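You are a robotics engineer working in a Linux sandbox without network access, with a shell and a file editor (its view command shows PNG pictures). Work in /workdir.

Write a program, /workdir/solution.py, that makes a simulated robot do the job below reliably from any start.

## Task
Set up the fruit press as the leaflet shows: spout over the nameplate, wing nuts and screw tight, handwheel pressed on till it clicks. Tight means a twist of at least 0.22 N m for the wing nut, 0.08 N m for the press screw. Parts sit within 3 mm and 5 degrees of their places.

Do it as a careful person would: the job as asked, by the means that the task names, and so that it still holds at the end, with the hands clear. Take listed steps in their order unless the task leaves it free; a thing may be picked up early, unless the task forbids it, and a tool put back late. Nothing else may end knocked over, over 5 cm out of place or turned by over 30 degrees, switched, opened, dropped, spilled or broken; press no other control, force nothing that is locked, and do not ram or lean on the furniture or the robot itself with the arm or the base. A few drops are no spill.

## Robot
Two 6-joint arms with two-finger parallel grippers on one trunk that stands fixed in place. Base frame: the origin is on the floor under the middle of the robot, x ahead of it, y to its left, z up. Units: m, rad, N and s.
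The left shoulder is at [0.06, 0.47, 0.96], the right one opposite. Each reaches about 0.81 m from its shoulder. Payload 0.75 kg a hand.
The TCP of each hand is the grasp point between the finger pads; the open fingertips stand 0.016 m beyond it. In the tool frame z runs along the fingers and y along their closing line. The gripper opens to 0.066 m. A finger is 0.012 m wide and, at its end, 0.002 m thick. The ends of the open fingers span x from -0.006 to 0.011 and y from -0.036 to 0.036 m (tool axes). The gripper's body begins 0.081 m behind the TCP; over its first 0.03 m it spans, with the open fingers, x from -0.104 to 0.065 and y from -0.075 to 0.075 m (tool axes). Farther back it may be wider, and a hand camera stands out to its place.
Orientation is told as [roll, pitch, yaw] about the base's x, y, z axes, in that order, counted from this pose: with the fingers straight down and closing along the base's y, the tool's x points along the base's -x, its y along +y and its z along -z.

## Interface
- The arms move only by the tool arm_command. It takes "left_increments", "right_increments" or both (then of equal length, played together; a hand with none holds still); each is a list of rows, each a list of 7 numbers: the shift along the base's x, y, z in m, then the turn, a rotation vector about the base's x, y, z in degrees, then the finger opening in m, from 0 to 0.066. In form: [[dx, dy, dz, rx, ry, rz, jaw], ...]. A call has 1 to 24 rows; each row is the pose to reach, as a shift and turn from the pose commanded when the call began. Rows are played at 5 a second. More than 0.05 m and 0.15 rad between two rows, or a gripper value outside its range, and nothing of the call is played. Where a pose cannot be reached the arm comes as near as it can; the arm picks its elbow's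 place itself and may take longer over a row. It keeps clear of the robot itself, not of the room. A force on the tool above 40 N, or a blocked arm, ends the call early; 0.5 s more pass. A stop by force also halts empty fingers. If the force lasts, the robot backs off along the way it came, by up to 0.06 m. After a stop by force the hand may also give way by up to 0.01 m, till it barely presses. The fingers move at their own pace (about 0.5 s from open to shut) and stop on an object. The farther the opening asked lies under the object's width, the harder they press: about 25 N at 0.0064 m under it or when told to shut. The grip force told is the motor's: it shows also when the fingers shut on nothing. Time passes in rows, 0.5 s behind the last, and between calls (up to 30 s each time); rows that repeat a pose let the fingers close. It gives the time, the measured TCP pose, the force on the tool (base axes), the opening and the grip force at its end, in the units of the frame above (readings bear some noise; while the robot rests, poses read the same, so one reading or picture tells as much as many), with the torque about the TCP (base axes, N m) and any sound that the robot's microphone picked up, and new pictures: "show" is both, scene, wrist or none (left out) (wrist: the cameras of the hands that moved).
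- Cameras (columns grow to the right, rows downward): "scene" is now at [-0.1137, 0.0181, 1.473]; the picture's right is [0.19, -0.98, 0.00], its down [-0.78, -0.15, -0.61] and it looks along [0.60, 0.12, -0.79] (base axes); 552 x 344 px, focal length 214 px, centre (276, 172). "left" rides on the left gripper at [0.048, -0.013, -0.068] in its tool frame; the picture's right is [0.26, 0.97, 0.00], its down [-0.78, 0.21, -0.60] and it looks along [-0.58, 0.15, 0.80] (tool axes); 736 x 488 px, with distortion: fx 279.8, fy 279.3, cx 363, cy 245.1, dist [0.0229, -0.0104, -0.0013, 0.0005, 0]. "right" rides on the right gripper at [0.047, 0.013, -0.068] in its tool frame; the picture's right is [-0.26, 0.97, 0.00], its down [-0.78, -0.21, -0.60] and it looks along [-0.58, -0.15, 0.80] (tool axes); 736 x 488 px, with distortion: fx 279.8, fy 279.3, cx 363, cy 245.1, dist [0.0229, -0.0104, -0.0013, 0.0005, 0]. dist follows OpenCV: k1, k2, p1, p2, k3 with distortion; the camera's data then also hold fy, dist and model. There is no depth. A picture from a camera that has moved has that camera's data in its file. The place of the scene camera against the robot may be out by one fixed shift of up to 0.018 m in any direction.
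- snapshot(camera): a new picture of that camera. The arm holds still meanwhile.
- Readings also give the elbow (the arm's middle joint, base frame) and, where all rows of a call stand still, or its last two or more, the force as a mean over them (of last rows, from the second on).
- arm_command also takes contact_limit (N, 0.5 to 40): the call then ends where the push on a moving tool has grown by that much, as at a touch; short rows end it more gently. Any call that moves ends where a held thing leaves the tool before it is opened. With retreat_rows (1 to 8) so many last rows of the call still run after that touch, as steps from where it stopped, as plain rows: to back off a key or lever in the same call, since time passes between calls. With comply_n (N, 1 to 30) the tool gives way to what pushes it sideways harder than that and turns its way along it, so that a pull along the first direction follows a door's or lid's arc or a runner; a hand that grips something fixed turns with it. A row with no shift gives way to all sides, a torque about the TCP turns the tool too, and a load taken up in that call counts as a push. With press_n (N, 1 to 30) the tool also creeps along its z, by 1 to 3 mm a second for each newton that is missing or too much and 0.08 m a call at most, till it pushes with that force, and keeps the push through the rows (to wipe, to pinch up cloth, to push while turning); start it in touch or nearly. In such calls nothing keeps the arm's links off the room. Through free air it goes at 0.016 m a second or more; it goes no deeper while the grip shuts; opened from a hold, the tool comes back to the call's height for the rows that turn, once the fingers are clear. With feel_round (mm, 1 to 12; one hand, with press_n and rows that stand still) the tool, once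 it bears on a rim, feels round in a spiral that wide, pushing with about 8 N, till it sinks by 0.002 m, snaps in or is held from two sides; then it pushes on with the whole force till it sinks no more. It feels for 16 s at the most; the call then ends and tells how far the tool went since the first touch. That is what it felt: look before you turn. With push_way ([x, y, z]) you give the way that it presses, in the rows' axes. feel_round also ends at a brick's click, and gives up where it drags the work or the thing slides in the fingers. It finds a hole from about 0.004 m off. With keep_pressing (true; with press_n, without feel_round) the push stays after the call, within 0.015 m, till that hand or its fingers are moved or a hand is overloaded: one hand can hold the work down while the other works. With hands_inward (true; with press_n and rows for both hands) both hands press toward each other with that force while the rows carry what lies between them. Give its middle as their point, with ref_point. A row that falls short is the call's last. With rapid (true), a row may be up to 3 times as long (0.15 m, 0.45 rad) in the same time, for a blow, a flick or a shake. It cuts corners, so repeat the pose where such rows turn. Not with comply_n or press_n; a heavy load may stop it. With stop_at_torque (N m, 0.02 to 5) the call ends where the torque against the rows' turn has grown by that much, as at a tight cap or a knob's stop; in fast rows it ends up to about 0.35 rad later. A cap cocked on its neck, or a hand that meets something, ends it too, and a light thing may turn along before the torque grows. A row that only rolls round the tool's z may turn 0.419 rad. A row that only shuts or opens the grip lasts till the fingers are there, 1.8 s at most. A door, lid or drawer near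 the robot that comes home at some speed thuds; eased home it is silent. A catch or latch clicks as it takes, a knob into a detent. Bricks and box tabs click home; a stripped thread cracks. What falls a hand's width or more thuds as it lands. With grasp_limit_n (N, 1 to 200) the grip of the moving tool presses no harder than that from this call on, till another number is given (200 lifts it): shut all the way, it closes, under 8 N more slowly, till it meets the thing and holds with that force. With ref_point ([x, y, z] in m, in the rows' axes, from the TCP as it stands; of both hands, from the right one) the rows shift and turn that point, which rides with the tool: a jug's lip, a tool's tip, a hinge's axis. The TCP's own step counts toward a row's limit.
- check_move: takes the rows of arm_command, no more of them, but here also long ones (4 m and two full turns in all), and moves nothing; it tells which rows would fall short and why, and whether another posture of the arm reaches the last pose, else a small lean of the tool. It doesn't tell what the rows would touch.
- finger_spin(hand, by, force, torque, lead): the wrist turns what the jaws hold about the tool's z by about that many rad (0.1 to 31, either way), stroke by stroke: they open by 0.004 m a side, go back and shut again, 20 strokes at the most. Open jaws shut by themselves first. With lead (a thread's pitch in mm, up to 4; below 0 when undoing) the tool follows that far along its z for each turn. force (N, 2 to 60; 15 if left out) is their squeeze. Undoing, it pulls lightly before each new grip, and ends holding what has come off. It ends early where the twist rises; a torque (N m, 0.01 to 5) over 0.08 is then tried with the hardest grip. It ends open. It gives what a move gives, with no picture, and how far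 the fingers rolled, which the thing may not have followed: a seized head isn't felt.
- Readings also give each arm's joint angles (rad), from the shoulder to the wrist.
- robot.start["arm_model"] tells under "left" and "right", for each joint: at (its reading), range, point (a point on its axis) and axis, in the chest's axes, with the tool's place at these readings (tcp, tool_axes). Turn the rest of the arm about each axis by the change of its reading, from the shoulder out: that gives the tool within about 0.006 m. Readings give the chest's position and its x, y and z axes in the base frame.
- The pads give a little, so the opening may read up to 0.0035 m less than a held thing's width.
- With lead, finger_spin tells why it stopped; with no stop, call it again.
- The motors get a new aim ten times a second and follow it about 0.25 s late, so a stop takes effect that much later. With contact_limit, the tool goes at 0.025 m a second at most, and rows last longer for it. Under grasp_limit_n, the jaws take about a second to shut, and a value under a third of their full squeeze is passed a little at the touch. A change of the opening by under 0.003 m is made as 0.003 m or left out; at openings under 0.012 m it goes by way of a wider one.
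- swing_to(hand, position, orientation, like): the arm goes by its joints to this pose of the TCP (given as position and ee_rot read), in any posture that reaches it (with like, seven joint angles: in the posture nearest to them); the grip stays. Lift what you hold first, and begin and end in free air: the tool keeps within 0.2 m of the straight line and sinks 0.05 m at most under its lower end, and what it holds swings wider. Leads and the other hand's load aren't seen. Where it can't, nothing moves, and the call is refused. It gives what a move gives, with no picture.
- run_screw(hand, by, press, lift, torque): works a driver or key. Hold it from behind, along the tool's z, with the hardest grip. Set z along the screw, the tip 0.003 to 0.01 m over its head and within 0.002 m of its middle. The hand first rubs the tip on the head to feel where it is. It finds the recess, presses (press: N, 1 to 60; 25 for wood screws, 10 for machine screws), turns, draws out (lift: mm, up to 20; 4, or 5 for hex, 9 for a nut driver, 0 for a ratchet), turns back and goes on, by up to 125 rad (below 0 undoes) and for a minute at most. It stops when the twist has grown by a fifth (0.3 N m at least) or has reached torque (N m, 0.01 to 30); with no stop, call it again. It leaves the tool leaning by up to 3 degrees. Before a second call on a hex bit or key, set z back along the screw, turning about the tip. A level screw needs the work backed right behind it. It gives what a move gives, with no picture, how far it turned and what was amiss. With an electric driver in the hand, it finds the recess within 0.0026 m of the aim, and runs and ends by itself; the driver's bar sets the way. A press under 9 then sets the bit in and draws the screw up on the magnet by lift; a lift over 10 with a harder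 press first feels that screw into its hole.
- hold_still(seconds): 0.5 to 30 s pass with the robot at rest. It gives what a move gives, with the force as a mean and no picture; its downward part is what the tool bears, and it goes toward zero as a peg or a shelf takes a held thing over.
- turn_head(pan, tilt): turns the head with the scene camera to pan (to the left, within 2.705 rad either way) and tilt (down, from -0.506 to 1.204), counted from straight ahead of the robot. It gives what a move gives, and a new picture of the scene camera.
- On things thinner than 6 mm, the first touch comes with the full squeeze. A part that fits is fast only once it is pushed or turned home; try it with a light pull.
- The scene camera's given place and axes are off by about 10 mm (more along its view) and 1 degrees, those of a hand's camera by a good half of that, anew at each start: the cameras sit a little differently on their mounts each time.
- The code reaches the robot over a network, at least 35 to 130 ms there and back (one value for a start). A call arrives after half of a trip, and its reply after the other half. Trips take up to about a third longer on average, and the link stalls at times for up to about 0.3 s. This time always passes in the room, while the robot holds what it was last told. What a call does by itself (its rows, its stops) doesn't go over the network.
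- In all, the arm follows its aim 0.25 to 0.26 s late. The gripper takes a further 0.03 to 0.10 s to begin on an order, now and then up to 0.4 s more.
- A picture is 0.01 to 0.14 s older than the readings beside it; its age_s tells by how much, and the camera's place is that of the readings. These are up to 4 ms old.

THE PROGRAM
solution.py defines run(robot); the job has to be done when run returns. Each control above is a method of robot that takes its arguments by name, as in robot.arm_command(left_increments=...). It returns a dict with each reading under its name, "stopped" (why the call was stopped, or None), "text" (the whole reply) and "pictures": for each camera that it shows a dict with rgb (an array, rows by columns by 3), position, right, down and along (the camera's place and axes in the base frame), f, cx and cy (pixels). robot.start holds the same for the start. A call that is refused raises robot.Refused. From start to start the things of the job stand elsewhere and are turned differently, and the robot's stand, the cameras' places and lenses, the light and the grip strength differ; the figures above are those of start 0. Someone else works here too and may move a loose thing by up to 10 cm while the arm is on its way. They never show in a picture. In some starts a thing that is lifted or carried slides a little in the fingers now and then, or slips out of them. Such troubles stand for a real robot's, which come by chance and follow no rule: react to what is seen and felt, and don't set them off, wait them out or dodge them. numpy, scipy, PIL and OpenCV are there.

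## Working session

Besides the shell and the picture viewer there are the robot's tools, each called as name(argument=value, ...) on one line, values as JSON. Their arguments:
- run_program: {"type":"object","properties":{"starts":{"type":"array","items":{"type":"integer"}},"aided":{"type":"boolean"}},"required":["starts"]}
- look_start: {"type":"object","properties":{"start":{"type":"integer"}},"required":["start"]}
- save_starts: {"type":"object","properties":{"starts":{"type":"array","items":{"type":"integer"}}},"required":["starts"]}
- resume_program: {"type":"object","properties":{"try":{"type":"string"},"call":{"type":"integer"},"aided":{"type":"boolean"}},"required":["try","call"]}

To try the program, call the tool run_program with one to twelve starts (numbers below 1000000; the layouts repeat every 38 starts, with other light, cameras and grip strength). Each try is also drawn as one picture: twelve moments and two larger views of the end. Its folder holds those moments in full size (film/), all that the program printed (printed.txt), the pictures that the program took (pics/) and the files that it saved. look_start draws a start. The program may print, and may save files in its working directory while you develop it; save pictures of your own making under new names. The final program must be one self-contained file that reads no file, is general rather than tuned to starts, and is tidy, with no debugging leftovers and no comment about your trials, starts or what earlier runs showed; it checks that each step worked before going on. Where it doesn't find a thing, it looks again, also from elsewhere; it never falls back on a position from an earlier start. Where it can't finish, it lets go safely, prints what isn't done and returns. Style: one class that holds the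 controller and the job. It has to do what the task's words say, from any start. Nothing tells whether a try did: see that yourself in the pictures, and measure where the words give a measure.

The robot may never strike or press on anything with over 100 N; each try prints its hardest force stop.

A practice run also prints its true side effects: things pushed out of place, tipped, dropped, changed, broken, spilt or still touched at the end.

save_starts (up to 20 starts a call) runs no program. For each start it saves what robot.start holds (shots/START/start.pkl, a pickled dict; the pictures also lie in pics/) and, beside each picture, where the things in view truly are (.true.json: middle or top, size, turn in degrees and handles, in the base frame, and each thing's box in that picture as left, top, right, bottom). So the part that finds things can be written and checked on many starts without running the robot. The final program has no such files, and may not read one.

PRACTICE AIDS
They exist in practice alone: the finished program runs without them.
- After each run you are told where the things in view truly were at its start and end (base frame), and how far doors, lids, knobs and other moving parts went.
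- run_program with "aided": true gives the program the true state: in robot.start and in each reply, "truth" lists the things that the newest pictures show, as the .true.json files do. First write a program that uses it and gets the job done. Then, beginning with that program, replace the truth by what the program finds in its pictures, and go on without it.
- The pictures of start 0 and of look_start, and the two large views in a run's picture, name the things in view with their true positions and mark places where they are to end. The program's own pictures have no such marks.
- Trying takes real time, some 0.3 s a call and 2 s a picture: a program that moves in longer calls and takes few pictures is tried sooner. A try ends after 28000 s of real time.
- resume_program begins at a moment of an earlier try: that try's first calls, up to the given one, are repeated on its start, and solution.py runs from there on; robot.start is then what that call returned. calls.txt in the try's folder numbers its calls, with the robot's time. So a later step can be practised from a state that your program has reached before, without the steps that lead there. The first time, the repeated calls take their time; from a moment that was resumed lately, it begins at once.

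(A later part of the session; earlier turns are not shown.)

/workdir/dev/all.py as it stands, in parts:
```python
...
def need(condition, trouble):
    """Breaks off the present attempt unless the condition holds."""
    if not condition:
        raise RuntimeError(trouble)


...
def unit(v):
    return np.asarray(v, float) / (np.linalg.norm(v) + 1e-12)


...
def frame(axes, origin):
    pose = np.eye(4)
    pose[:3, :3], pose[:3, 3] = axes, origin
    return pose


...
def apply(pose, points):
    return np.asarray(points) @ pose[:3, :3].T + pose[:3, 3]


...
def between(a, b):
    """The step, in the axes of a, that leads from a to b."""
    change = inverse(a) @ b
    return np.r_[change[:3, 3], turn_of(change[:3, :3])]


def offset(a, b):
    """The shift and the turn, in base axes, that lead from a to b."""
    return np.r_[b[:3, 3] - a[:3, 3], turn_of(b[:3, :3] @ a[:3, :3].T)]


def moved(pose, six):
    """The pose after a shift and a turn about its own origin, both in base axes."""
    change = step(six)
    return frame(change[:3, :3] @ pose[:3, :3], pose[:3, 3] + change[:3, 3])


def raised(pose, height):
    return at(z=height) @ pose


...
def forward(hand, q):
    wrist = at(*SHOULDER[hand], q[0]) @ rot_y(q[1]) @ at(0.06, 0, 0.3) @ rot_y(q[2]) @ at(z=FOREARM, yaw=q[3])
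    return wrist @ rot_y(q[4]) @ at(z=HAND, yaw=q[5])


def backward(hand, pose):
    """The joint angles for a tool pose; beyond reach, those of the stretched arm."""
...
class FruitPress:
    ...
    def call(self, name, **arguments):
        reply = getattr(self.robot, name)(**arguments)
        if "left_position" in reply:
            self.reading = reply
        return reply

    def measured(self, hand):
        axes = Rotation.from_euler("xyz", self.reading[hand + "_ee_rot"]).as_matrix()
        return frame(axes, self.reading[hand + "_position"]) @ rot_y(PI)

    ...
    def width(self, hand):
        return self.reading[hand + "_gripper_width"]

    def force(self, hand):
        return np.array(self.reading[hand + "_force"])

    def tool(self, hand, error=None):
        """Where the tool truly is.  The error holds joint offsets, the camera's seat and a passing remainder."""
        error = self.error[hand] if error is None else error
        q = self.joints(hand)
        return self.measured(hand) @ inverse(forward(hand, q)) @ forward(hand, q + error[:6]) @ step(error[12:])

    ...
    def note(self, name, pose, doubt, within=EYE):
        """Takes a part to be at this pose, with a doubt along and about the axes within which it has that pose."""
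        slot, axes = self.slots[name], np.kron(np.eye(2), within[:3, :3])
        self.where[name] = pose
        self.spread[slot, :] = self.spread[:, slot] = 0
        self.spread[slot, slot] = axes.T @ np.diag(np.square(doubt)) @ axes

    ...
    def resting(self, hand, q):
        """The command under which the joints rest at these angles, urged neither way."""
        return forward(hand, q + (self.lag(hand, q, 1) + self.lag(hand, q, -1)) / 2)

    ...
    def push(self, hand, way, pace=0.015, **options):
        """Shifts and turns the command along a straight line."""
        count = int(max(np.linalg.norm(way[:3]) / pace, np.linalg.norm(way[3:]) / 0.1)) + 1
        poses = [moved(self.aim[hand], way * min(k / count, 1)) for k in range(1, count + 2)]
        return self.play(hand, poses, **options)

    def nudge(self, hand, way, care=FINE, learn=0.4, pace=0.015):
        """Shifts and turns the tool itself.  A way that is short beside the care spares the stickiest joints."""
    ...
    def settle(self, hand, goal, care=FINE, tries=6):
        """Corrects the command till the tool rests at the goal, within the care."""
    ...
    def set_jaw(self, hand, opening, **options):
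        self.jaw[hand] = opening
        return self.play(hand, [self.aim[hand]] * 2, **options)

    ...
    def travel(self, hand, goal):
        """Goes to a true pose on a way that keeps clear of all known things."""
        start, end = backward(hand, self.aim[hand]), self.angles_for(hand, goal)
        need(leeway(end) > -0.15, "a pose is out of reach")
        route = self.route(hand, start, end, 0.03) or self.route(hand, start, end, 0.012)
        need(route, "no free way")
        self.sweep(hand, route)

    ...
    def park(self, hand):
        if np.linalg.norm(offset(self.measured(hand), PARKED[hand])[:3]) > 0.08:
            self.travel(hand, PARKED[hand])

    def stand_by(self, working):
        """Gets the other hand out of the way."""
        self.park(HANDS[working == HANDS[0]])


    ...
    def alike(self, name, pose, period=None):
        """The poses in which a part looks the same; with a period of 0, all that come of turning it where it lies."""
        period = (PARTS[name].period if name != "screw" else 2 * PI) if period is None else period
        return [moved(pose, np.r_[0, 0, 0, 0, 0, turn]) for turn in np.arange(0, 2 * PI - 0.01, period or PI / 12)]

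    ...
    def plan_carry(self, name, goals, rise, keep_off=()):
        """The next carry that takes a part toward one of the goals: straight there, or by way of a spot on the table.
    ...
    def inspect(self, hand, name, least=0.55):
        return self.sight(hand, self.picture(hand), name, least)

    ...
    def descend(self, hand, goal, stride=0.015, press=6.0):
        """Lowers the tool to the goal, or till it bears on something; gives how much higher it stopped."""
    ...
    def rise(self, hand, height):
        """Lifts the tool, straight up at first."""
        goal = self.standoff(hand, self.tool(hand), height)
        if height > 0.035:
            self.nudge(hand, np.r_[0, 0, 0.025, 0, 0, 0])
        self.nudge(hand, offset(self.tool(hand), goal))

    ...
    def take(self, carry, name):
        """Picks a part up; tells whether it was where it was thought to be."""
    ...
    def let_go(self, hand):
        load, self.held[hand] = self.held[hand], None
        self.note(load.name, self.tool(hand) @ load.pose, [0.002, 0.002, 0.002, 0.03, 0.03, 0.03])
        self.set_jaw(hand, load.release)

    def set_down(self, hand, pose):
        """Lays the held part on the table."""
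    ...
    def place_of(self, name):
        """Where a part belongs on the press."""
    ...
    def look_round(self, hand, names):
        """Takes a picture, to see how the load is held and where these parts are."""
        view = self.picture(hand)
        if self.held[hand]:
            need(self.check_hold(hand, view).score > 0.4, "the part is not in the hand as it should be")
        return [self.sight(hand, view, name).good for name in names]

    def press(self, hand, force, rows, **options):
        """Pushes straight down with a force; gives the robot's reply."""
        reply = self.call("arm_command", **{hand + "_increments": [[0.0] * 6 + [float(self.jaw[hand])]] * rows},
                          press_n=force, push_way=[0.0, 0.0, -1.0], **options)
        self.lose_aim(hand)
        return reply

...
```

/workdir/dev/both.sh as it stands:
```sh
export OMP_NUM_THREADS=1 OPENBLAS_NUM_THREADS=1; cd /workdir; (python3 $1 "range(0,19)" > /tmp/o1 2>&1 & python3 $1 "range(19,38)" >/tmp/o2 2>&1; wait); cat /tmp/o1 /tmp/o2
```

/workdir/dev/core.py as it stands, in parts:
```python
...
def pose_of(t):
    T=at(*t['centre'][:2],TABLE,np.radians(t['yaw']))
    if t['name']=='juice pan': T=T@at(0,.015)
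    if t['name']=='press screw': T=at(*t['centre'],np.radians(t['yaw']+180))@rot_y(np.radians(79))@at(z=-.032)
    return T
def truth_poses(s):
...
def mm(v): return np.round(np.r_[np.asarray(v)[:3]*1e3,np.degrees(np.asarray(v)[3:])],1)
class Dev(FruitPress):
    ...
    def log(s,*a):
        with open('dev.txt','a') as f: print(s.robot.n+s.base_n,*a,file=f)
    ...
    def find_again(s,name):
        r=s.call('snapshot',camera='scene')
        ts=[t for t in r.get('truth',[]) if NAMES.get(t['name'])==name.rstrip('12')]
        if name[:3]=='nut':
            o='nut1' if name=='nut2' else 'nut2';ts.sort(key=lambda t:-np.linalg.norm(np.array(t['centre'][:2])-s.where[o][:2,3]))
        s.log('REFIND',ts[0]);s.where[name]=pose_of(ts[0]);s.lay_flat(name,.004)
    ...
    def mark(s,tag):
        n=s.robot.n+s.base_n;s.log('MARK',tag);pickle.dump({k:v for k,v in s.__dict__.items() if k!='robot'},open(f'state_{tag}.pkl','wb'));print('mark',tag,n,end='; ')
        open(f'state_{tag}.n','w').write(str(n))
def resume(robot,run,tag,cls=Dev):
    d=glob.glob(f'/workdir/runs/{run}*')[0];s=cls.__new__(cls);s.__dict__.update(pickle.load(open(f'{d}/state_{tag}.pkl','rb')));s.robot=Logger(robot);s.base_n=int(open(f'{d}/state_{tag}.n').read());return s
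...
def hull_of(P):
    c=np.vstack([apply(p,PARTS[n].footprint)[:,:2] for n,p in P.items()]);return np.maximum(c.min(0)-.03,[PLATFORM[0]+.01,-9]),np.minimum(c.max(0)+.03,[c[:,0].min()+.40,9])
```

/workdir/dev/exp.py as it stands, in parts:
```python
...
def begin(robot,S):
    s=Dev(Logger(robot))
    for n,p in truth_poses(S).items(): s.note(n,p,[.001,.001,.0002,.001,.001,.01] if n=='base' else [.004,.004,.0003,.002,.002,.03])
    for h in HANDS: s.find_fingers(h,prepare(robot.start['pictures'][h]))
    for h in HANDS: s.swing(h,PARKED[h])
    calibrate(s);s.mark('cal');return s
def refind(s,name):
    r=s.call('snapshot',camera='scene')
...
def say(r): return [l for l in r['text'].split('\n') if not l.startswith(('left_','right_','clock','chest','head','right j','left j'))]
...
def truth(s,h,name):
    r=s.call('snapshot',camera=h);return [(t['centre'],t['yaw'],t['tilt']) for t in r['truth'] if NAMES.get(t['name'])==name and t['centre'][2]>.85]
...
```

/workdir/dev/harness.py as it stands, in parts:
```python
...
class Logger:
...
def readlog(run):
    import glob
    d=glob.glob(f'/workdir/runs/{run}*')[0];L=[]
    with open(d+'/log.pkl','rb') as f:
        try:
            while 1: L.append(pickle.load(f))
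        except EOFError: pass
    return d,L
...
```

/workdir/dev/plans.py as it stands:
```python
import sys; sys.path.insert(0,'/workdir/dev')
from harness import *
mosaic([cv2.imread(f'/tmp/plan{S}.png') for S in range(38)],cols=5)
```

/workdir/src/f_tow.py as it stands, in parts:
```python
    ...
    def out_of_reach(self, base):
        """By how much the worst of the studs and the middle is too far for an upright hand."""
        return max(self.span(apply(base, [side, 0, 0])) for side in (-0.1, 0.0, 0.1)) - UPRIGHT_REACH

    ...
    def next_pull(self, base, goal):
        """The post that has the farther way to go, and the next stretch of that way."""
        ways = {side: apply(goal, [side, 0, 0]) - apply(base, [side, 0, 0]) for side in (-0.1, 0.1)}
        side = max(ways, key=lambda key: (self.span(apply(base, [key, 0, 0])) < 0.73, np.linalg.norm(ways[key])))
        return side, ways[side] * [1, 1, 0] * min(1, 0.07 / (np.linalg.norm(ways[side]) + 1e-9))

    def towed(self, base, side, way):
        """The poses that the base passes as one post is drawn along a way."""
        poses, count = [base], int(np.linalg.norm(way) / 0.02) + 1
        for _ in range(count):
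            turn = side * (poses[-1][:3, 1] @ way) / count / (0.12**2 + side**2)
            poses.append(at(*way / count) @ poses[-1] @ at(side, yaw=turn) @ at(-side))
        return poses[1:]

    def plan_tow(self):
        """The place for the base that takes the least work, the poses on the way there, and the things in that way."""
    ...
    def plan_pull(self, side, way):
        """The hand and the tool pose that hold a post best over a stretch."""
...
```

View /workdir/runs/031_start94/film.png

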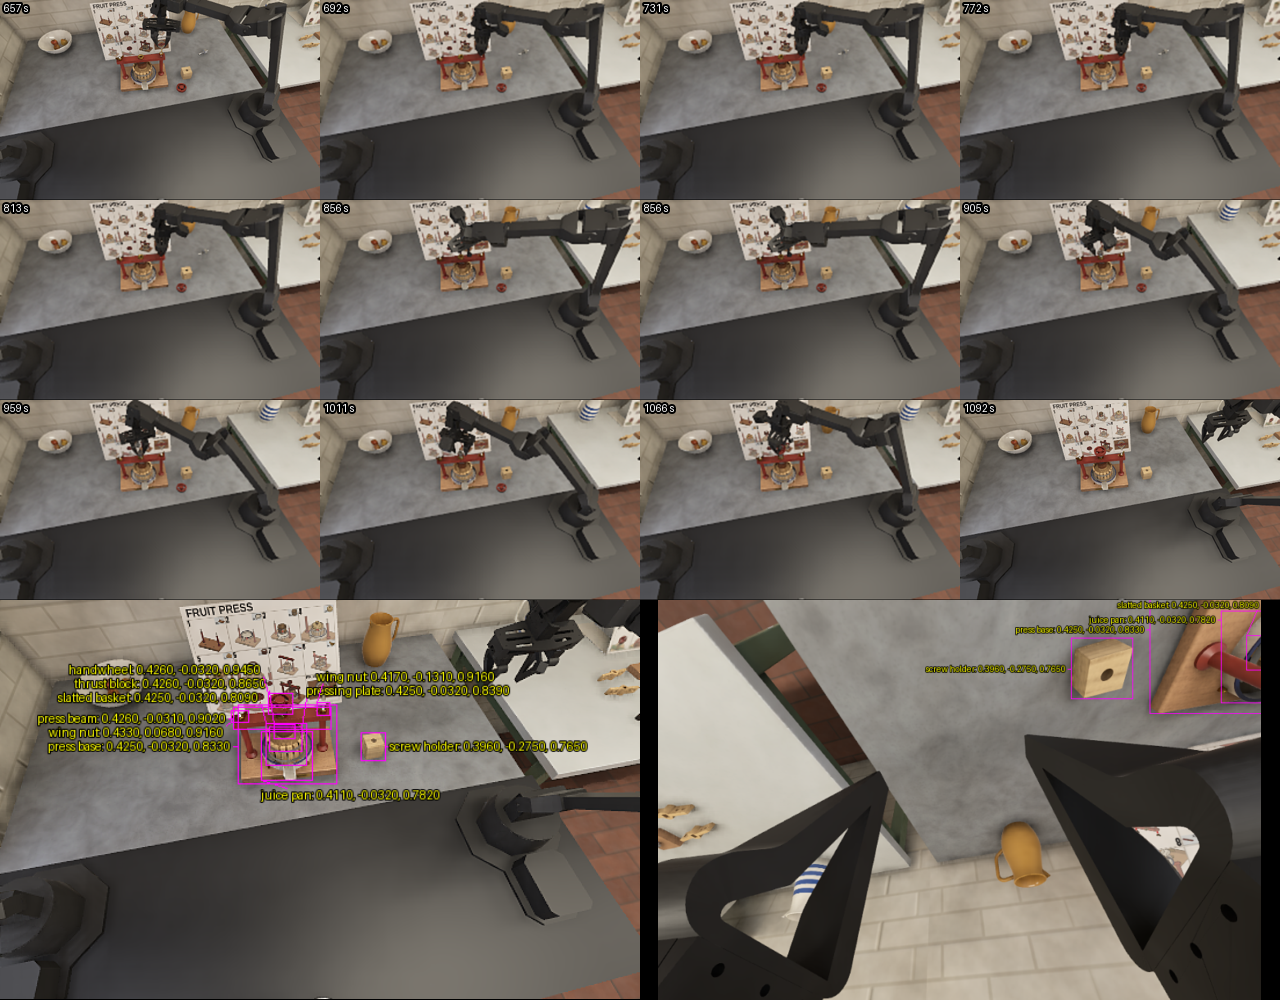

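```bash
cd /workdir; cat > solution.py <<'E'
import sys; sys.path.insert(0,'/workdir/dev')
from exp import *
def run(robot):
    s=resume(robot,'031','wd');h='right';name='wheel'
    s.let_go(h);s.rise(h,.035);s.look_round(h,['beam',name]);s.log('AT',mm(between(s.place_of(name),s.where[name])),truth(s,h,'wheel'))
    s.set_jaw(h,0.0)
    top=apply(s.where[name],[0,0,.0184]);T=s.tool(h);goal=frame(T[:3,:3],top-T[:3,:3]@[.004,0,.017])
    s.settle(h,raised(goal,.005),FAIR,3);s.log('short',s.descend(h,raised(goal,-.003),.004,5));s.mark('wt')
    for f in (8,12,16,20,24,28,30):
        r=s.press(h,f,10);s.log('PRESS',f,mm(offset(goal,s.tool(h))),s.force(h),say(r),truth(s,h,'wheel'))
    s.rise(h,.04);s.set_jaw(h,OPEN);s.look_round(h,['beam',name]);s.log('AT',mm(between(s.place_of(name),s.where[name])),truth(s,h,'wheel'));s.park(h)
E
```

```text
(no output)
```

resume_program(try="031_start94", call=717, aided=true)

```text
start 94: the program ran to its end; ended at 1108 s after 28 calls; force stops 0; side effects: none; picture: runs/032_start94/film.png
truly, at the start (base frame, m): press base middle [0.426, -0.032, 0.833], turned -95.0 degrees; juice pan middle [0.551, 0.318, 0.752], turned 83.0 degrees; slatted basket middle [0.321, -0.402, 0.775], turned 116.0 degrees; apple pulp bag middle [0.491, -0.27, 0.77], turned -98.0 degrees; pressing plate middle [0.364, 0.401, 0.763], turned -83.0 degrees; thrust block middle [0.279, 0.267, 0.753], turned 10.0 degrees; press beam middle [0.28, -0.022, 0.752], turned -94.0 degrees; wing nut middle [0.431, 0.173, 0.75], turned -161.0 degrees; wing nut middle [0.335, 0.144, 0.75], turned -70.0 degrees; press screw middle [0.549, -0.436, 0.751], turned 102.0 degrees; handwheel middle [0.313, -0.225, 0.75], turned -46.0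 degrees; screw holder middle [0.396, -0.275, 0.765], turned -90.0 degrees; fruit press leaflet middle [0.707, -0.029, 0.873], turned -91.0 degrees
truly, at the end (base frame, m): press base middle [0.425, -0.032, 0.833], turned -95.0 degrees; juice pan middle [0.411, -0.032, 0.782], turned -94.0 degrees; slatted basket middle [0.425, -0.032, 0.809], turned -155.0 degrees; apple pulp bag middle [0.427, -0.031, 0.804], turned -110.0 degrees; pressing plate middle [0.425, -0.032, 0.839], turned -170.0 degrees; thrust block middle [0.426, -0.032, 0.865], turned 70.0 degrees; press beam middle [0.426, -0.031, 0.902], turned -95.0 degrees; wing nut middle [0.433, 0.068, 0.916], turned 104.0 degrees; wing nut middle [0.417, -0.131, 0.916], turned 122.0 degrees; handwheel middle [0.426, -0.031, 0.944], turned 25.0 degrees; screw holder middle [0.396, -0.275, 0.765], turned -90.0 degrees
mark wt 725;
```

```bash
cd /workdir; cat runs/032_start94/dev.txt; python3 - <<'E'
import sys;sys.path.insert(0,'dev')
from harness import *
d,L=readlog('032')
for i,(n,k,r) in enumerate(L):
    if 'click' in r['text'].lower() or 'sound' in r['text'].lower(): print(i,n,r['text'],list(r.keys()))
E
```

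```text
720 sight right beam 0.74 38 0.3 True [ 0.3 -0.   0. ]
720 sight right wheel 0.8 128 0.3 True [ 0.1 -0.3  0.1]
721 AT [  0.2  -0.2   2.5   0.3   1.  150. ] [([0.426, -0.031, 0.945], 25.0, 0)]
723 settle True 1 [-1.4 -0.3 10.1  0.   0.   0. ] -> [ 0.   0.7  1.3  0.2 -0.2  0. ]
725 descend 2 [ 0.6  1.3  4.6  0.3 -0.3  0. ] [ 2.   0.3 11. ]
725 short 0.004586433912925347
725 MARK wt
727 PRESS 8 [ 0.6  1.2  1.6  0.3 -0.4 -0. ] [ 0.8  0.5 10.2] [] [([0.426, -0.031, 0.945], 25.0, 0)]
729 PRESS 12 [ 0.7  1.2  1.6  0.6 -0.6 -0. ] [-1.  -0.8 13.5] [] [([0.426, -0.031, 0.945], 25.0, 0)]
731 PRESS 16 [ 0.7  1.2  1.5  1.  -1.   0.1] [-2.2 -3.2 17.6] [] [([0.426, -0.031, 0.945], 25.0, 0)]
733 PRESS 20 [ 0.8  1.2  1.5  1.5 -1.3  0.1] [-4.9 -6.2 22.7] [] [([0.426, -0.031, 0.945], 25.0, 1)]
735 PRESS 24 [ 1.5  2.1  0.5  2.2 -2.   0.1] [-4.7 -4.6 26.1] ['heard: snap'] [([0.426, -0.031, 0.944], 25.0, 0)]
737 PRESS 28 [ 1.5  2.1  0.4  2.4 -2.1  0.1] [-6.3 -6.9 30.6] [] [([0.426, -0.031, 0.944], 25.0, 0)]
739 PRESS 30 [ 1.6  2.2  0.4  2.5 -2.2  0.1] [-8.1 -8.1 31.9] [] [([0.426, -0.031, 0.944], 25.0, 0)]
743 sight right beam 0.92 37 0.5 True [-0.1  0.  -0.1]
743 sight right wheel 0.66 128 2.1 True [-0.2 -0.3 -0.3]
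744 AT [  0.3  -0.2   2.4   0.3   1.  150. ] [([0.426, -0.031, 0.944], 25.0, 0)]
```

```bash
cd /workdir; time sh dev/both.sh dev/t6.py; python3 dev/plans.py
```

```text
0 tow [-165   -4  -40] beam>1.2 lrrl | pan l1.2 basket r2.0 bag r3.2 plate l0.2 block l0.0 beam l0.2 nut1 l1.0 nut2 r1.5 screw r2.5 wheel r1.9 12 s
1 tow [-162   68    0] beam>1.2 rrrl | pan l0.2 basket r0.1 bag r0.4 plate l0.0 block l0.0 beam r0.5 nut1 l1.1 nut2 r1.0 screw r2.1 wheel r0.6 12 s
2 tow [-164    1  -20] beam>1.1 rlll | pan l0.1 basket r0.1 bag r0.5 plate l0.0 block l0.0 beam l0.1 nut1 l2.5 nut2 r2.7 screw r2.0 wheel r0.7 13 s
3 tow [-87  -3   0] beam>1.1 rr | pan l0.3 basket r0.0 bag r0.1 plate l0.9 block l0.8 beam l1.8 nut1 r3.0 nut2 r2.3 screw r2.0 wheel r0.2 11 s
4 tow [-190  -85   50] beam>1.1 llrll | pan l0.3 basket r0.1 bag r0.3 plate l0.0 block l0.0 beam l0.1 nut1 l1.0 nut2 r1.3 screw r2.0 wheel r0.6 13 s
5 tow [-120  -56   10] beam>1.1 nut1>1.1 nut2>1.1 lrr | pan l1.5 basket r0.1 bag r0.0 plate l1.1 block l0.9 beam l2.1>l1.0 nut1 r0.9 nut2 r1.8 screw r2.1 wheel r0.2 15 s
6 tow [-172  -41   80] beam>1.1 llllrl | pan l1.5>l0.3 basket r0.1 bag r0.0 plate l0.9 block l0.8 beam r0.1 nut1 l1.0 nut2 r1.6 screw r7.6*>r2.3 wheel r0.1 16 s
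7 tow [-73  41 -40] beam>3.1 rlr | pan l1.2 basket r0.1 bag r0.0 plate l1.0 block l1.1 beam r0.1 nut1 l1.1 nut2 r1.6 screw r1.9 wheel r0.3 13 s
8 tow [-76  16  20] beam>2.0 rr | pan l0.3 basket r0.1 bag r0.0 plate l1.0 block l1.0 beam l1.1 nut1 l2.2 nut2 r4.3*>r1.1 screw r6.7*>r1.9 wheel r0.2 15 s
9 tow [-65 -17  60] beam>3.5 llrlr | pan l0.3 basket r0.0 bag r0.1 plate l0.7 block l0.4 beam l1.1 nut1 l1.2 nut2 r1.1 screw r2.0 wheel r0.8 12 s
10 tow [-215 -116   10] beam>1.1 screw>1.5 lllll | pan l0.3 basket r1.9 bag r1.1 plate l0.0 block l0.0 beam l0.1 nut1 l1.0 nut2 r1.0 screw r2.0 wheel r2.7 11 s
11 tow [-64  40  60] beam>3.2 rrrr | pan l0.2 basket r0.0 bag r0.1 plate l0.7 block l0.6 beam r0.1 nut1 l1.2 nut2 r5.0*>r1.0 screw FAIL  wheel r0.0 14 s
12 tow [-137  -56    0] beam>1.2 lrrr | pan l0.1 basket r1.4 bag r0.0 plate l0.9 block l0.8 beam l1.5 nut1 l6.1*>l1.0 nut2 r3.3 screw r1.9 wheel r0.0 14 s
13 tow [-114  -22    0] nut1>1.2 screw>1.2 rrrr | pan l0.3 basket r0.0 bag r0.0 plate l0.9 block l0.9 beam r0.3 nut1 l1.0 nut2 r1.2 screw r1.9 wheel r0.0 11 s
14 tow [-139   66  -20] beam>1.0 rlrl | pan l0.3 basket r0.1 bag r0.4 plate l0.0 block l0.0 beam l0.1 nut1 l1.1 nut2 r1.2 screw r4.5 wheel r0.4 12 s
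15 tow [-150   -6   40] beam>1.1 nut1>2.1 rrlr | pan l4.7>l2.5 basket r0.1 bag r0.0 plate FAIL  block FAIL  beam r0.2 nut1 r1.0 nut2 r1.0 screw r2.1 wheel r0.0 12 s
16 tow [-111   12    0] beam>1.2 llr | pan l0.1 basket r0.5 bag r0.6 plate l0.0 block l0.0 beam l0.1 nut1 r4.7*>r1.0 nut2 l6.9*>l1.0 screw r1.9 wheel r0.9 15 s
17 tow [ -90 -121  -10] basket>1.0 beam>1.1 lll | pan l0.1 basket r0.1 bag r0.5 plate l0.0 block l0.0 beam l0.1 nut1 l1.0 nut2 r2.8 screw l11.7*>l2.0 wheel r0.6 14 s
18 tow [-41 -18   0] beam>1.1 lr | pan l0.5 basket r0.0 bag r0.1 plate l0.9 block l0.9 beam l1.1 nut1 l1.1 nut2 l4.5>l2.8 screw r2.0 wheel r1.3 13 s
19 tow [-132  -59   10] beam>1.1 nut2>1.0 lrr | pan l1.2 basket r0.0 bag r0.1 plate l1.1 block l0.9 beam l1.1 nut1 l1.2 nut2 r1.0 screw r5.3*>r1.8 wheel r0.2 13 s
20 tow [-195   -3   30] beam>1.1 nut2>1.0 lllrl | pan l0.3 basket r0.1 bag r0.7 plate l0.0 block l0.0 beam l0.1 nut1 l1.2 nut2 r1.0 screw r2.0 wheel r0.6 12 s
21 tow [-141  -45    0] beam>1.0 llll | pan l0.2 basket r0.1 bag r0.2 plate l0.0 block l0.0 beam l0.1 nut1 l1.1 nut2 r1.1 screw r2.0 wheel r0.6 12 s
22 tow [-143  -27  -10] nut2>1.1 lllr | pan l0.3 basket r0.2 bag r0.5 plate l0.0 block l0.4 beam l3.3* nut1 l1.0 nut2 l1.3 screw r2.0 wheel r0.5 13 s
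23 tow [-191  160  -50] block>1.1 beam>1.8 rrrrlrl | pan l4.5>l1.3 basket r1.8 bag FAIL  plate l0.0 block l0.0 beam r2.4 nut1 r1.5 nut2 FAIL  screw r2.1 wheel r1.9 12 s
24 tow [-209   13  -80] beam>1.1 rrrrlr | pan l0.2 basket r0.7 bag r0.0 plate l0.8 block l0.9 beam r0.1 nut1 l1.2 nut2 r1.1 screw r1.9 wheel r0.0 11 s
25 tow [-40  25   0] beam>2.9 rr | pan l0.3 basket r0.0 bag r0.0 plate l0.9 block l0.9 beam r0.1 nut1 l2.3 screw r2.4 wheel r0.0 11 s
26 tow [ -93 -119  -20] beam>1.1 screw>1.1 wheel>1.0 lll | pan l0.1 basket r0.2 bag r0.5 plate l0.0 block l0.0 beam l0.1 nut1 r1.2 screw r2.0 wheel r0.6 14 s
27 tow [-113   45    0] block>1.0 rr | pan l0.6 basket r0.1 bag r0.4 plate l1.1 block r0.0 beam r0.3 nut1 r2.9 nut2 r1.8 screw r1.8 wheel r0.3 13 s
28 tow [-88 -99 -70] basket>1.0 beam>2.3 nut1>3.6 nut2>1.0 lllll | pan l0.2 basket r0.1 bag r0.2 plate l0.0 block l0.2 beam l0.0 nut1 r1.0 nut2 l1.0 screw FAIL  wheel r0.7 16 s
29 tow [-183   29    0] beam>4.1 nut1>1.3 lrrr | pan l1.1 basket r0.0 bag r2.1 plate l0.9 block l0.9 beam l2.1 nut1 l1.1 nut2 r6.6*>r1.0 screw r2.1 wheel r0.3 12 s
30 tow [-168  -71    0] beam>1.2 lrrr | pan l0.3 basket r0.0 bag r0.0 plate l0.7 block l0.9 beam l1.1 nut1 l1.1 nut2 r1.0 screw r7.5*>r1.9 wheel r0.4 11 s
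31 tow [-149    9    0] beam>1.1 rrrr | pan l1.2>l0.1 basket r0.0 bag r0.0 plate l0.9 block l0.8 beam r0.1 nut1 l1.3 nut2 r1.0 screw r3.5 wheel r0.0 12 s
32 tow [-101  -32   50] beam>1.1 llrr | pan l0.4 basket r0.0 bag r0.1 plate l0.9 block l0.9 beam l1.1 nut1 l1.1 nut2 r1.1 screw r1.9 wheel r0.0 11 s
33 tow [-116  -23   10] beam>1.1 lrr | pan l0.1 basket r0.1 bag r0.5 plate l0.9 block l0.9 beam r0.1 nut1 l1.0 nut2 r1.2 screw r1.8 wheel r0.0 11 s
34 tow [-125  -40  -10] beam>1.8 screw>1.1 lll | pan l0.1 basket r0.1 bag r0.5 plate l0.0 block l0.0 beam l0.1 nut1 l1.0 nut2 r2.8 screw r1.9 wheel r0.5 12 s
35 tow [-153    5    0] beam>1.1 rllr | pan l1.2 basket r0.1 bag r0.2 plate l0.0 block l0.1 beam l0.1 nut1 l1.1 nut2 r1.0 screw r2.0 wheel r0.5 11 s
36 tow [-152  -23   20] block>1.0 screw>1.1 lllr | pan l0.3 basket r0.4 bag r0.5 plate l0.0 block l0.0 beam r3.0* nut1 l1.3 nut2 r1.1 screw l1.9 wheel r0.6 14 s
37 tow [-124  -17   80] bag>1.0 beam>1.0 rrlllll | pan l0.5 basket r0.0 bag r0.3 plate l0.0 block l0.0 beam l0.1 nut1 l1.0 nut2 r1.1 screw r2.3 wheel r0.5 14 s
real	4m7.660s
user	7m58.659s
sys	0m0.314s
```

View /workdir/dev/v.png

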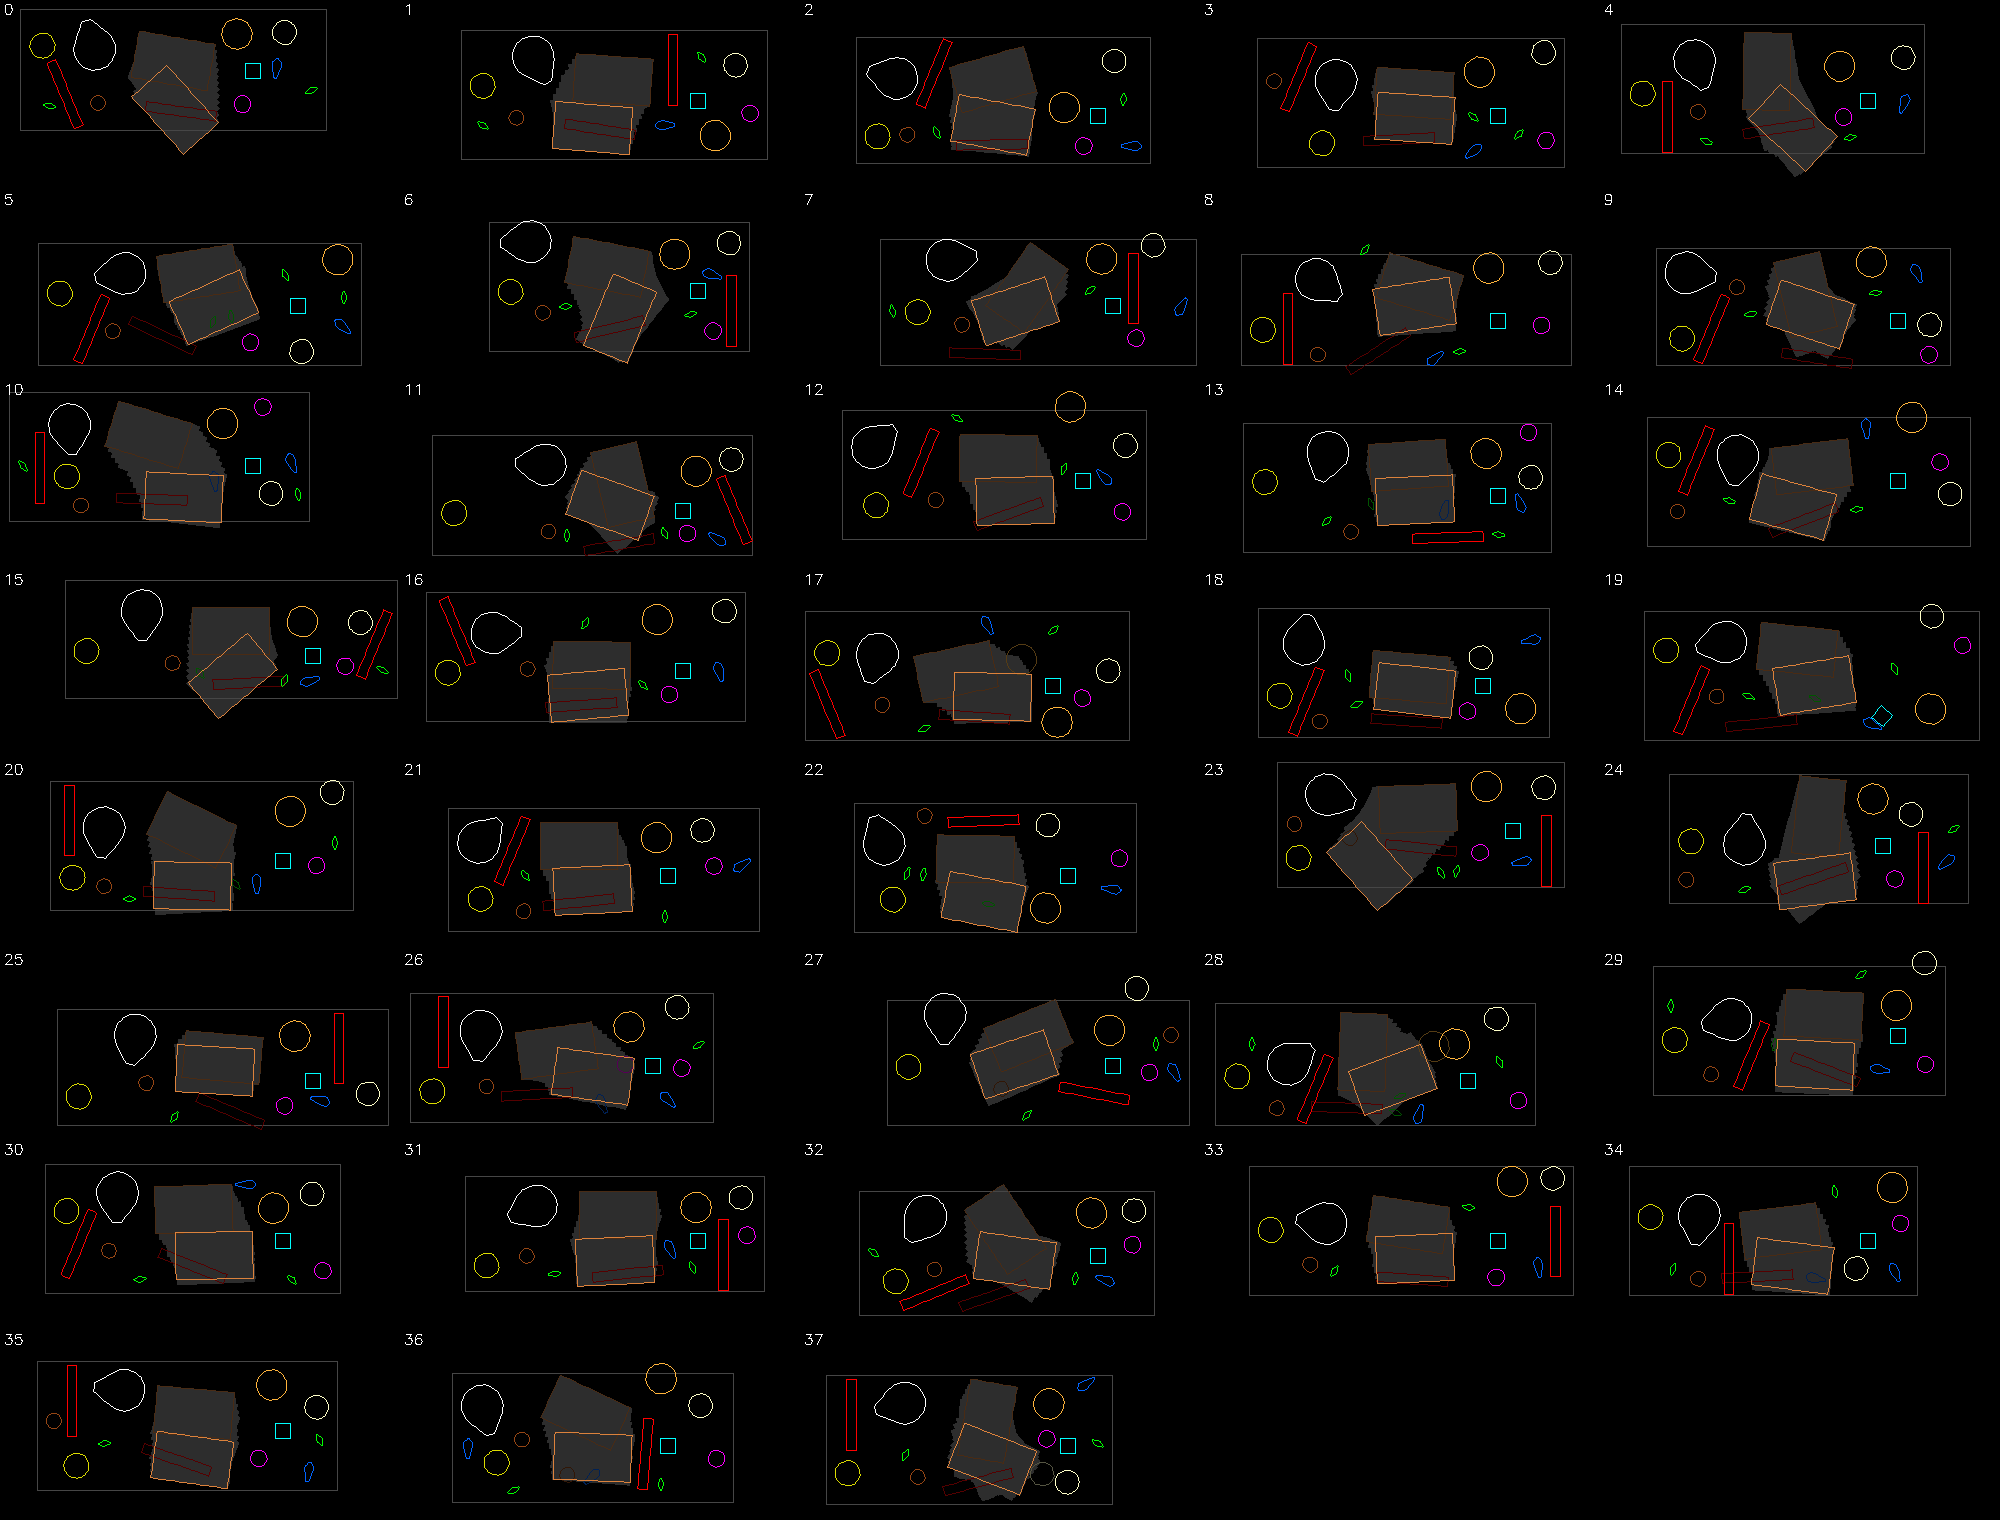

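```bash
cd /workdir; cat >> src/f_tow.py <<'E'
    def drag(self, hand, way):
        """Draws what the hand holds along the table, leading the soft arm a little more with each move."""
        goal = at(*way) @ self.tool(hand)
        for _ in range(14):
            miss, now = offset(self.tool(hand), goal), self.measured(hand)
            left = miss[:3] @ unit(way)
            self.log('drag', mm(miss), self.force(hand), self.width(hand))
            if left < 0.006 or self.width(hand) < 0.01 or np.linalg.norm(self.force(hand)) > 32:
                break
            miss[:3] -= unit(way) * max(left - 0.02, 0)
            lead = backward(hand, moved(now, miss)) - backward(hand, now)
            self.push(hand, offset(self.aim[hand], forward(hand, backward(hand, self.aim[hand]) + lead)))
        self.push(hand, offset(self.aim[hand], self.resting(hand, backward(hand, self.measured(hand)))))

    def pull(self, side, way):
        """Takes the base by a post and draws that along a way."""
        hand, grip = self.plan_pull(side, way)
        need(hand, "no way to hold a post of the base")
        self.stand_by(hand)
        self.jaw[hand] = 0.05
        self.travel(hand, self.where["base"] @ grip @ at(z=-0.05))
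        self.inspect(hand, "base")
        self.settle(hand, self.where["base"] @ grip @ at(z=-0.03), 2 * FAIR, 1)
        self.settle(hand, self.where["base"] @ grip, 2 * FAIR, 2)
        self.set_jaw(hand, 0.0)
        start = self.tool(hand)
        self.drag(hand, way)
        self.set_jaw(hand, 0.05)
        self.note("base", self.towed(self.where["base"], side, offset(start, self.tool(hand))[:3] * [1, 1, 0])[-1], [0.008, 0.015, 0.0005, 0.002, 0.002, 0.12])
        self.log('PULLED', hand, side, way, mm(offset(start, self.tool(hand))))
        self.nudge(hand, offset(self.tool(hand), self.tool(hand) @ at(z=-0.05)))
        return hand

E
python3 - <<'E'
import re
p='/workdir/dev/exp.py';t=open(p).read()
t=t.replace("""    s=Dev(Logger(robot))
    for n,p in truth_poses(S).items()""","""    s=Dev(Logger(robot))
    if S is None:
        c=[t['centre'] for t in robot.start['truth'] if t['name']=='press base'][0]
        S=min(range(38),key=lambda k:np.linalg.norm(truth_poses(k)['base'][:2,3]-c[:2]));s.log('LAYOUT',S)
    s.table=hull_of(truth_poses(S))
    for n,p in truth_poses(S).items()""")
open(p,'w').write(t)
E
cat > solution.py <<'E'
import sys; sys.path.insert(0,'/workdir/dev')
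from exp import *
def run(robot):
    s=begin(robot,None)
    plan=s.plan_tow();s.log('TOW',mm(offset(s.where['base'],plan.goal)),plan.in_way)
    for name in plan.in_way:
        for k in range(4):
            try:
                c=s.plan_carry(name,[],0,plan.poses);s.stand_by(c.hand)
                if s.take(c,name): s.set_down(c.hand,c.goal);break
                s.find_again(name)
            except RuntimeError as e:
                s.log('TROUBLE',e)
                if s.width(c.hand)>.002 and s.held[c.hand]: raise
                s.held[c.hand]=None;s.jaw[c.hand]=OPEN;s.park(c.hand);s.find_again(name)
    s.mark('clear')
    for k in range(12):
        if s.out_of_reach(s.where['base'])<0 and np.linalg.norm(s.next_pull(s.where['base'],plan.goal)[1])<.025: break
        h=s.pull(*s.next_pull(s.where['base'],plan.goal))
        r=s.call('snapshot',camera=h);T=[t for t in r['truth'] if t['name']=='press base'][0]
        P=min(s.alike('base',pose_of(T)),key=lambda p:np.linalg.norm(between(p,s.where['base'])[3:]))
        s.log('MODEL ERR',mm(between(P,s.where['base'])),T['tilt'])
        if not s.inspect(h,'base').good or np.linalg.norm(between(P,s.where['base'])[:3])>.01: s.note('base',P,[.002,.002,.0003,.001,.001,.02]);s.log('CHEAT')
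    for h in HANDS: s.park(h)
    s.mark('towed')
E
```

```text
(no output)
```

run_program(starts=[4,24,10], aided=true)

```text
start 4: the program ran to its end; ended at 208 s after 153 calls; force stops 0; side effects: none; picture: runs/033_start4/film.png
truly, at the start (base frame, m): press base middle [0.545, 0.11, 0.833], turned 179.0 degrees; juice pan middle [0.567, 0.346, 0.752], turned -70.0 degrees; slatted basket middle [0.563, -0.133, 0.775], turned 79.0 degrees; apple pulp bag middle [0.591, -0.344, 0.77], turned 70.0 degrees; pressing plate middle [0.471, 0.524, 0.763], turned 61.0 degrees; thrust block middle [0.411, 0.34, 0.753], turned -18.0 degrees; press beam middle [0.355, 0.072, 0.752], turned 99.0 degrees; wing nut middle [0.312, 0.312, 0.75], turned 70.0 degrees; wing nut middle [0.325, -0.167, 0.75], turned 101.0 degrees; press screw middle [0.437, -0.346, 0.751], turned 159.0 degrees; handwheel middle [0.393, -0.145, 0.75], turned 31.0 degrees; screw holder middle [0.446, -0.225, 0.765], turned -90.0 degrees
truly, at the end (base frame, m): press base middle [0.353, 0.042, 0.833], turned 89.0 degrees; juice pan middle [0.567, 0.346, 0.752], turned -70.0 degrees; slatted basket middle [0.563, -0.133, 0.775], turned 79.0 degrees; apple pulp bag middle [0.591, -0.344, 0.77], turned 70.0 degrees; pressing plate middle [0.471, 0.524, 0.763], turned 61.0 degrees; thrust block middle [0.411, 0.34, 0.753], turned -18.0 degrees; press beam middle [0.395, 0.441, 0.752], turned -180.0 degrees; wing nut middle [0.312, 0.312, 0.75], turned 70.0 degrees; wing nut middle [0.325, -0.167, 0.75], turned 101.0 degrees; press screw middle [0.437, -0.346, 0.751], turned 159.0 degrees; handwheel middle [0.393, -0.145, 0.75], turned 31.0 degrees; screw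 holder middle [0.446, -0.225, 0.765], turned -90.0 degrees
mark cal 16; mark clear 45; mark towed 153;

start 24: the program ran to its end; ended at 184 s after 131 calls; force stops 0; side effects: none; picture: runs/033_start24/film.png
truly, at the start (base frame, m): press base middle [0.594, -0.063, 0.833], turned 174.0 degrees; juice pan middle [0.518, 0.184, 0.752], turned 85.0 degrees; slatted basket middle [0.653, -0.243, 0.775], turned -88.0 degrees; apple pulp bag middle [0.602, -0.37, 0.77], turned 6.0 degrees; pressing plate middle [0.512, 0.363, 0.763], turned 70.0 degrees; thrust block middle [0.384, 0.379, 0.753], turned 112.0 degrees; press beam middle [0.388, -0.046, 0.752], turned -71.0 degrees; wing nut middle [0.351, 0.184, 0.75], turned 110.0 degrees; wing nut middle [0.553, -0.513, 0.75], turned -60.0 degrees; press screw middle [0.443, -0.488, 0.751], turned 128.0 degrees; handwheel middle [0.387, -0.316, 0.75], turned -132.0 degrees; screw holder middle [0.496, -0.275, 0.765], turned -90.0 degrees
truly, at the end (base frame, m): press base middle [0.391, -0.054, 0.833], turned 105.0 degrees; juice pan middle [0.518, 0.184, 0.752], turned 85.0 degrees; slatted basket middle [0.653, -0.243, 0.775], turned -88.0 degrees; apple pulp bag middle [0.602, -0.37, 0.77], turned 6.0 degrees; pressing plate middle [0.512, 0.363, 0.763], turned 70.0 degrees; thrust block middle [0.384, 0.379, 0.753], turned 112.0 degrees; press beam middle [0.424, -0.41, 0.752], turned 179.0 degrees; wing nut middle [0.351, 0.184, 0.75], turned 110.0 degrees; wing nut middle [0.553, -0.513, 0.75], turned -60.0 degrees; press screw middle [0.443, -0.488, 0.751], turned 128.0 degrees; handwheel middle [0.387, -0.316, 0.75], turned -132.0 degrees; screw holder middle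 [0.496, -0.275, 0.765], turned -90.0 degrees
mark cal 14; mark clear 40; mark towed 131;

start 10: the program ran to its end; ended at 227 s after 158 calls; force stops 0; side effects: none; picture: runs/033_start10/film.png
truly, at the start (base frame, m): press base middle [0.6, 0.171, 0.833], turned -107.0 degrees; juice pan middle [0.619, 0.433, 0.752], turned -85.0 degrees; slatted basket middle [0.638, -0.076, 0.775], turned 79.0 degrees; apple pulp bag middle [0.405, -0.237, 0.77], turned -9.0 degrees; pressing plate middle [0.462, 0.443, 0.763], turned -80.0 degrees; thrust block middle [0.365, 0.397, 0.753], turned 101.0 degrees; press beam middle [0.386, 0.161, 0.752], turned -92.0 degrees; wing nut middle [0.497, 0.59, 0.75], turned 36.0 degrees; wing nut middle [0.402, -0.327, 0.75], turned 10.0 degrees; press screw middle [0.445, -0.049, 0.751], turned -171.0 degrees; handwheel middle [0.693, -0.209, 0.75], turned 72.0 degrees; screw holder middle [0.496, -0.175, 0.765], turned -90.0 degrees
truly, at the end (base frame, m): press base middle [0.38, 0.063, 0.833], turned -93.0 degrees; juice pan middle [0.619, 0.433, 0.752], turned -85.0 degrees; slatted basket middle [0.638, -0.076, 0.775], turned 79.0 degrees; apple pulp bag middle [0.405, -0.237, 0.77], turned -9.0 degrees; pressing plate middle [0.462, 0.443, 0.763], turned -80.0 degrees; thrust block middle [0.365, 0.397, 0.753], turned 101.0 degrees; press beam middle [0.492, 0.534, 0.752], turned 0.0 degrees; wing nut middle [0.402, -0.327, 0.75], turned 10.0 degrees; press screw middle [0.506, -0.306, 0.751], turned -158.0 degrees; handwheel middle [0.693, -0.209, 0.75], turned 72.0 degrees
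mark cal 14; mark clear 65; mark towed 158;
```

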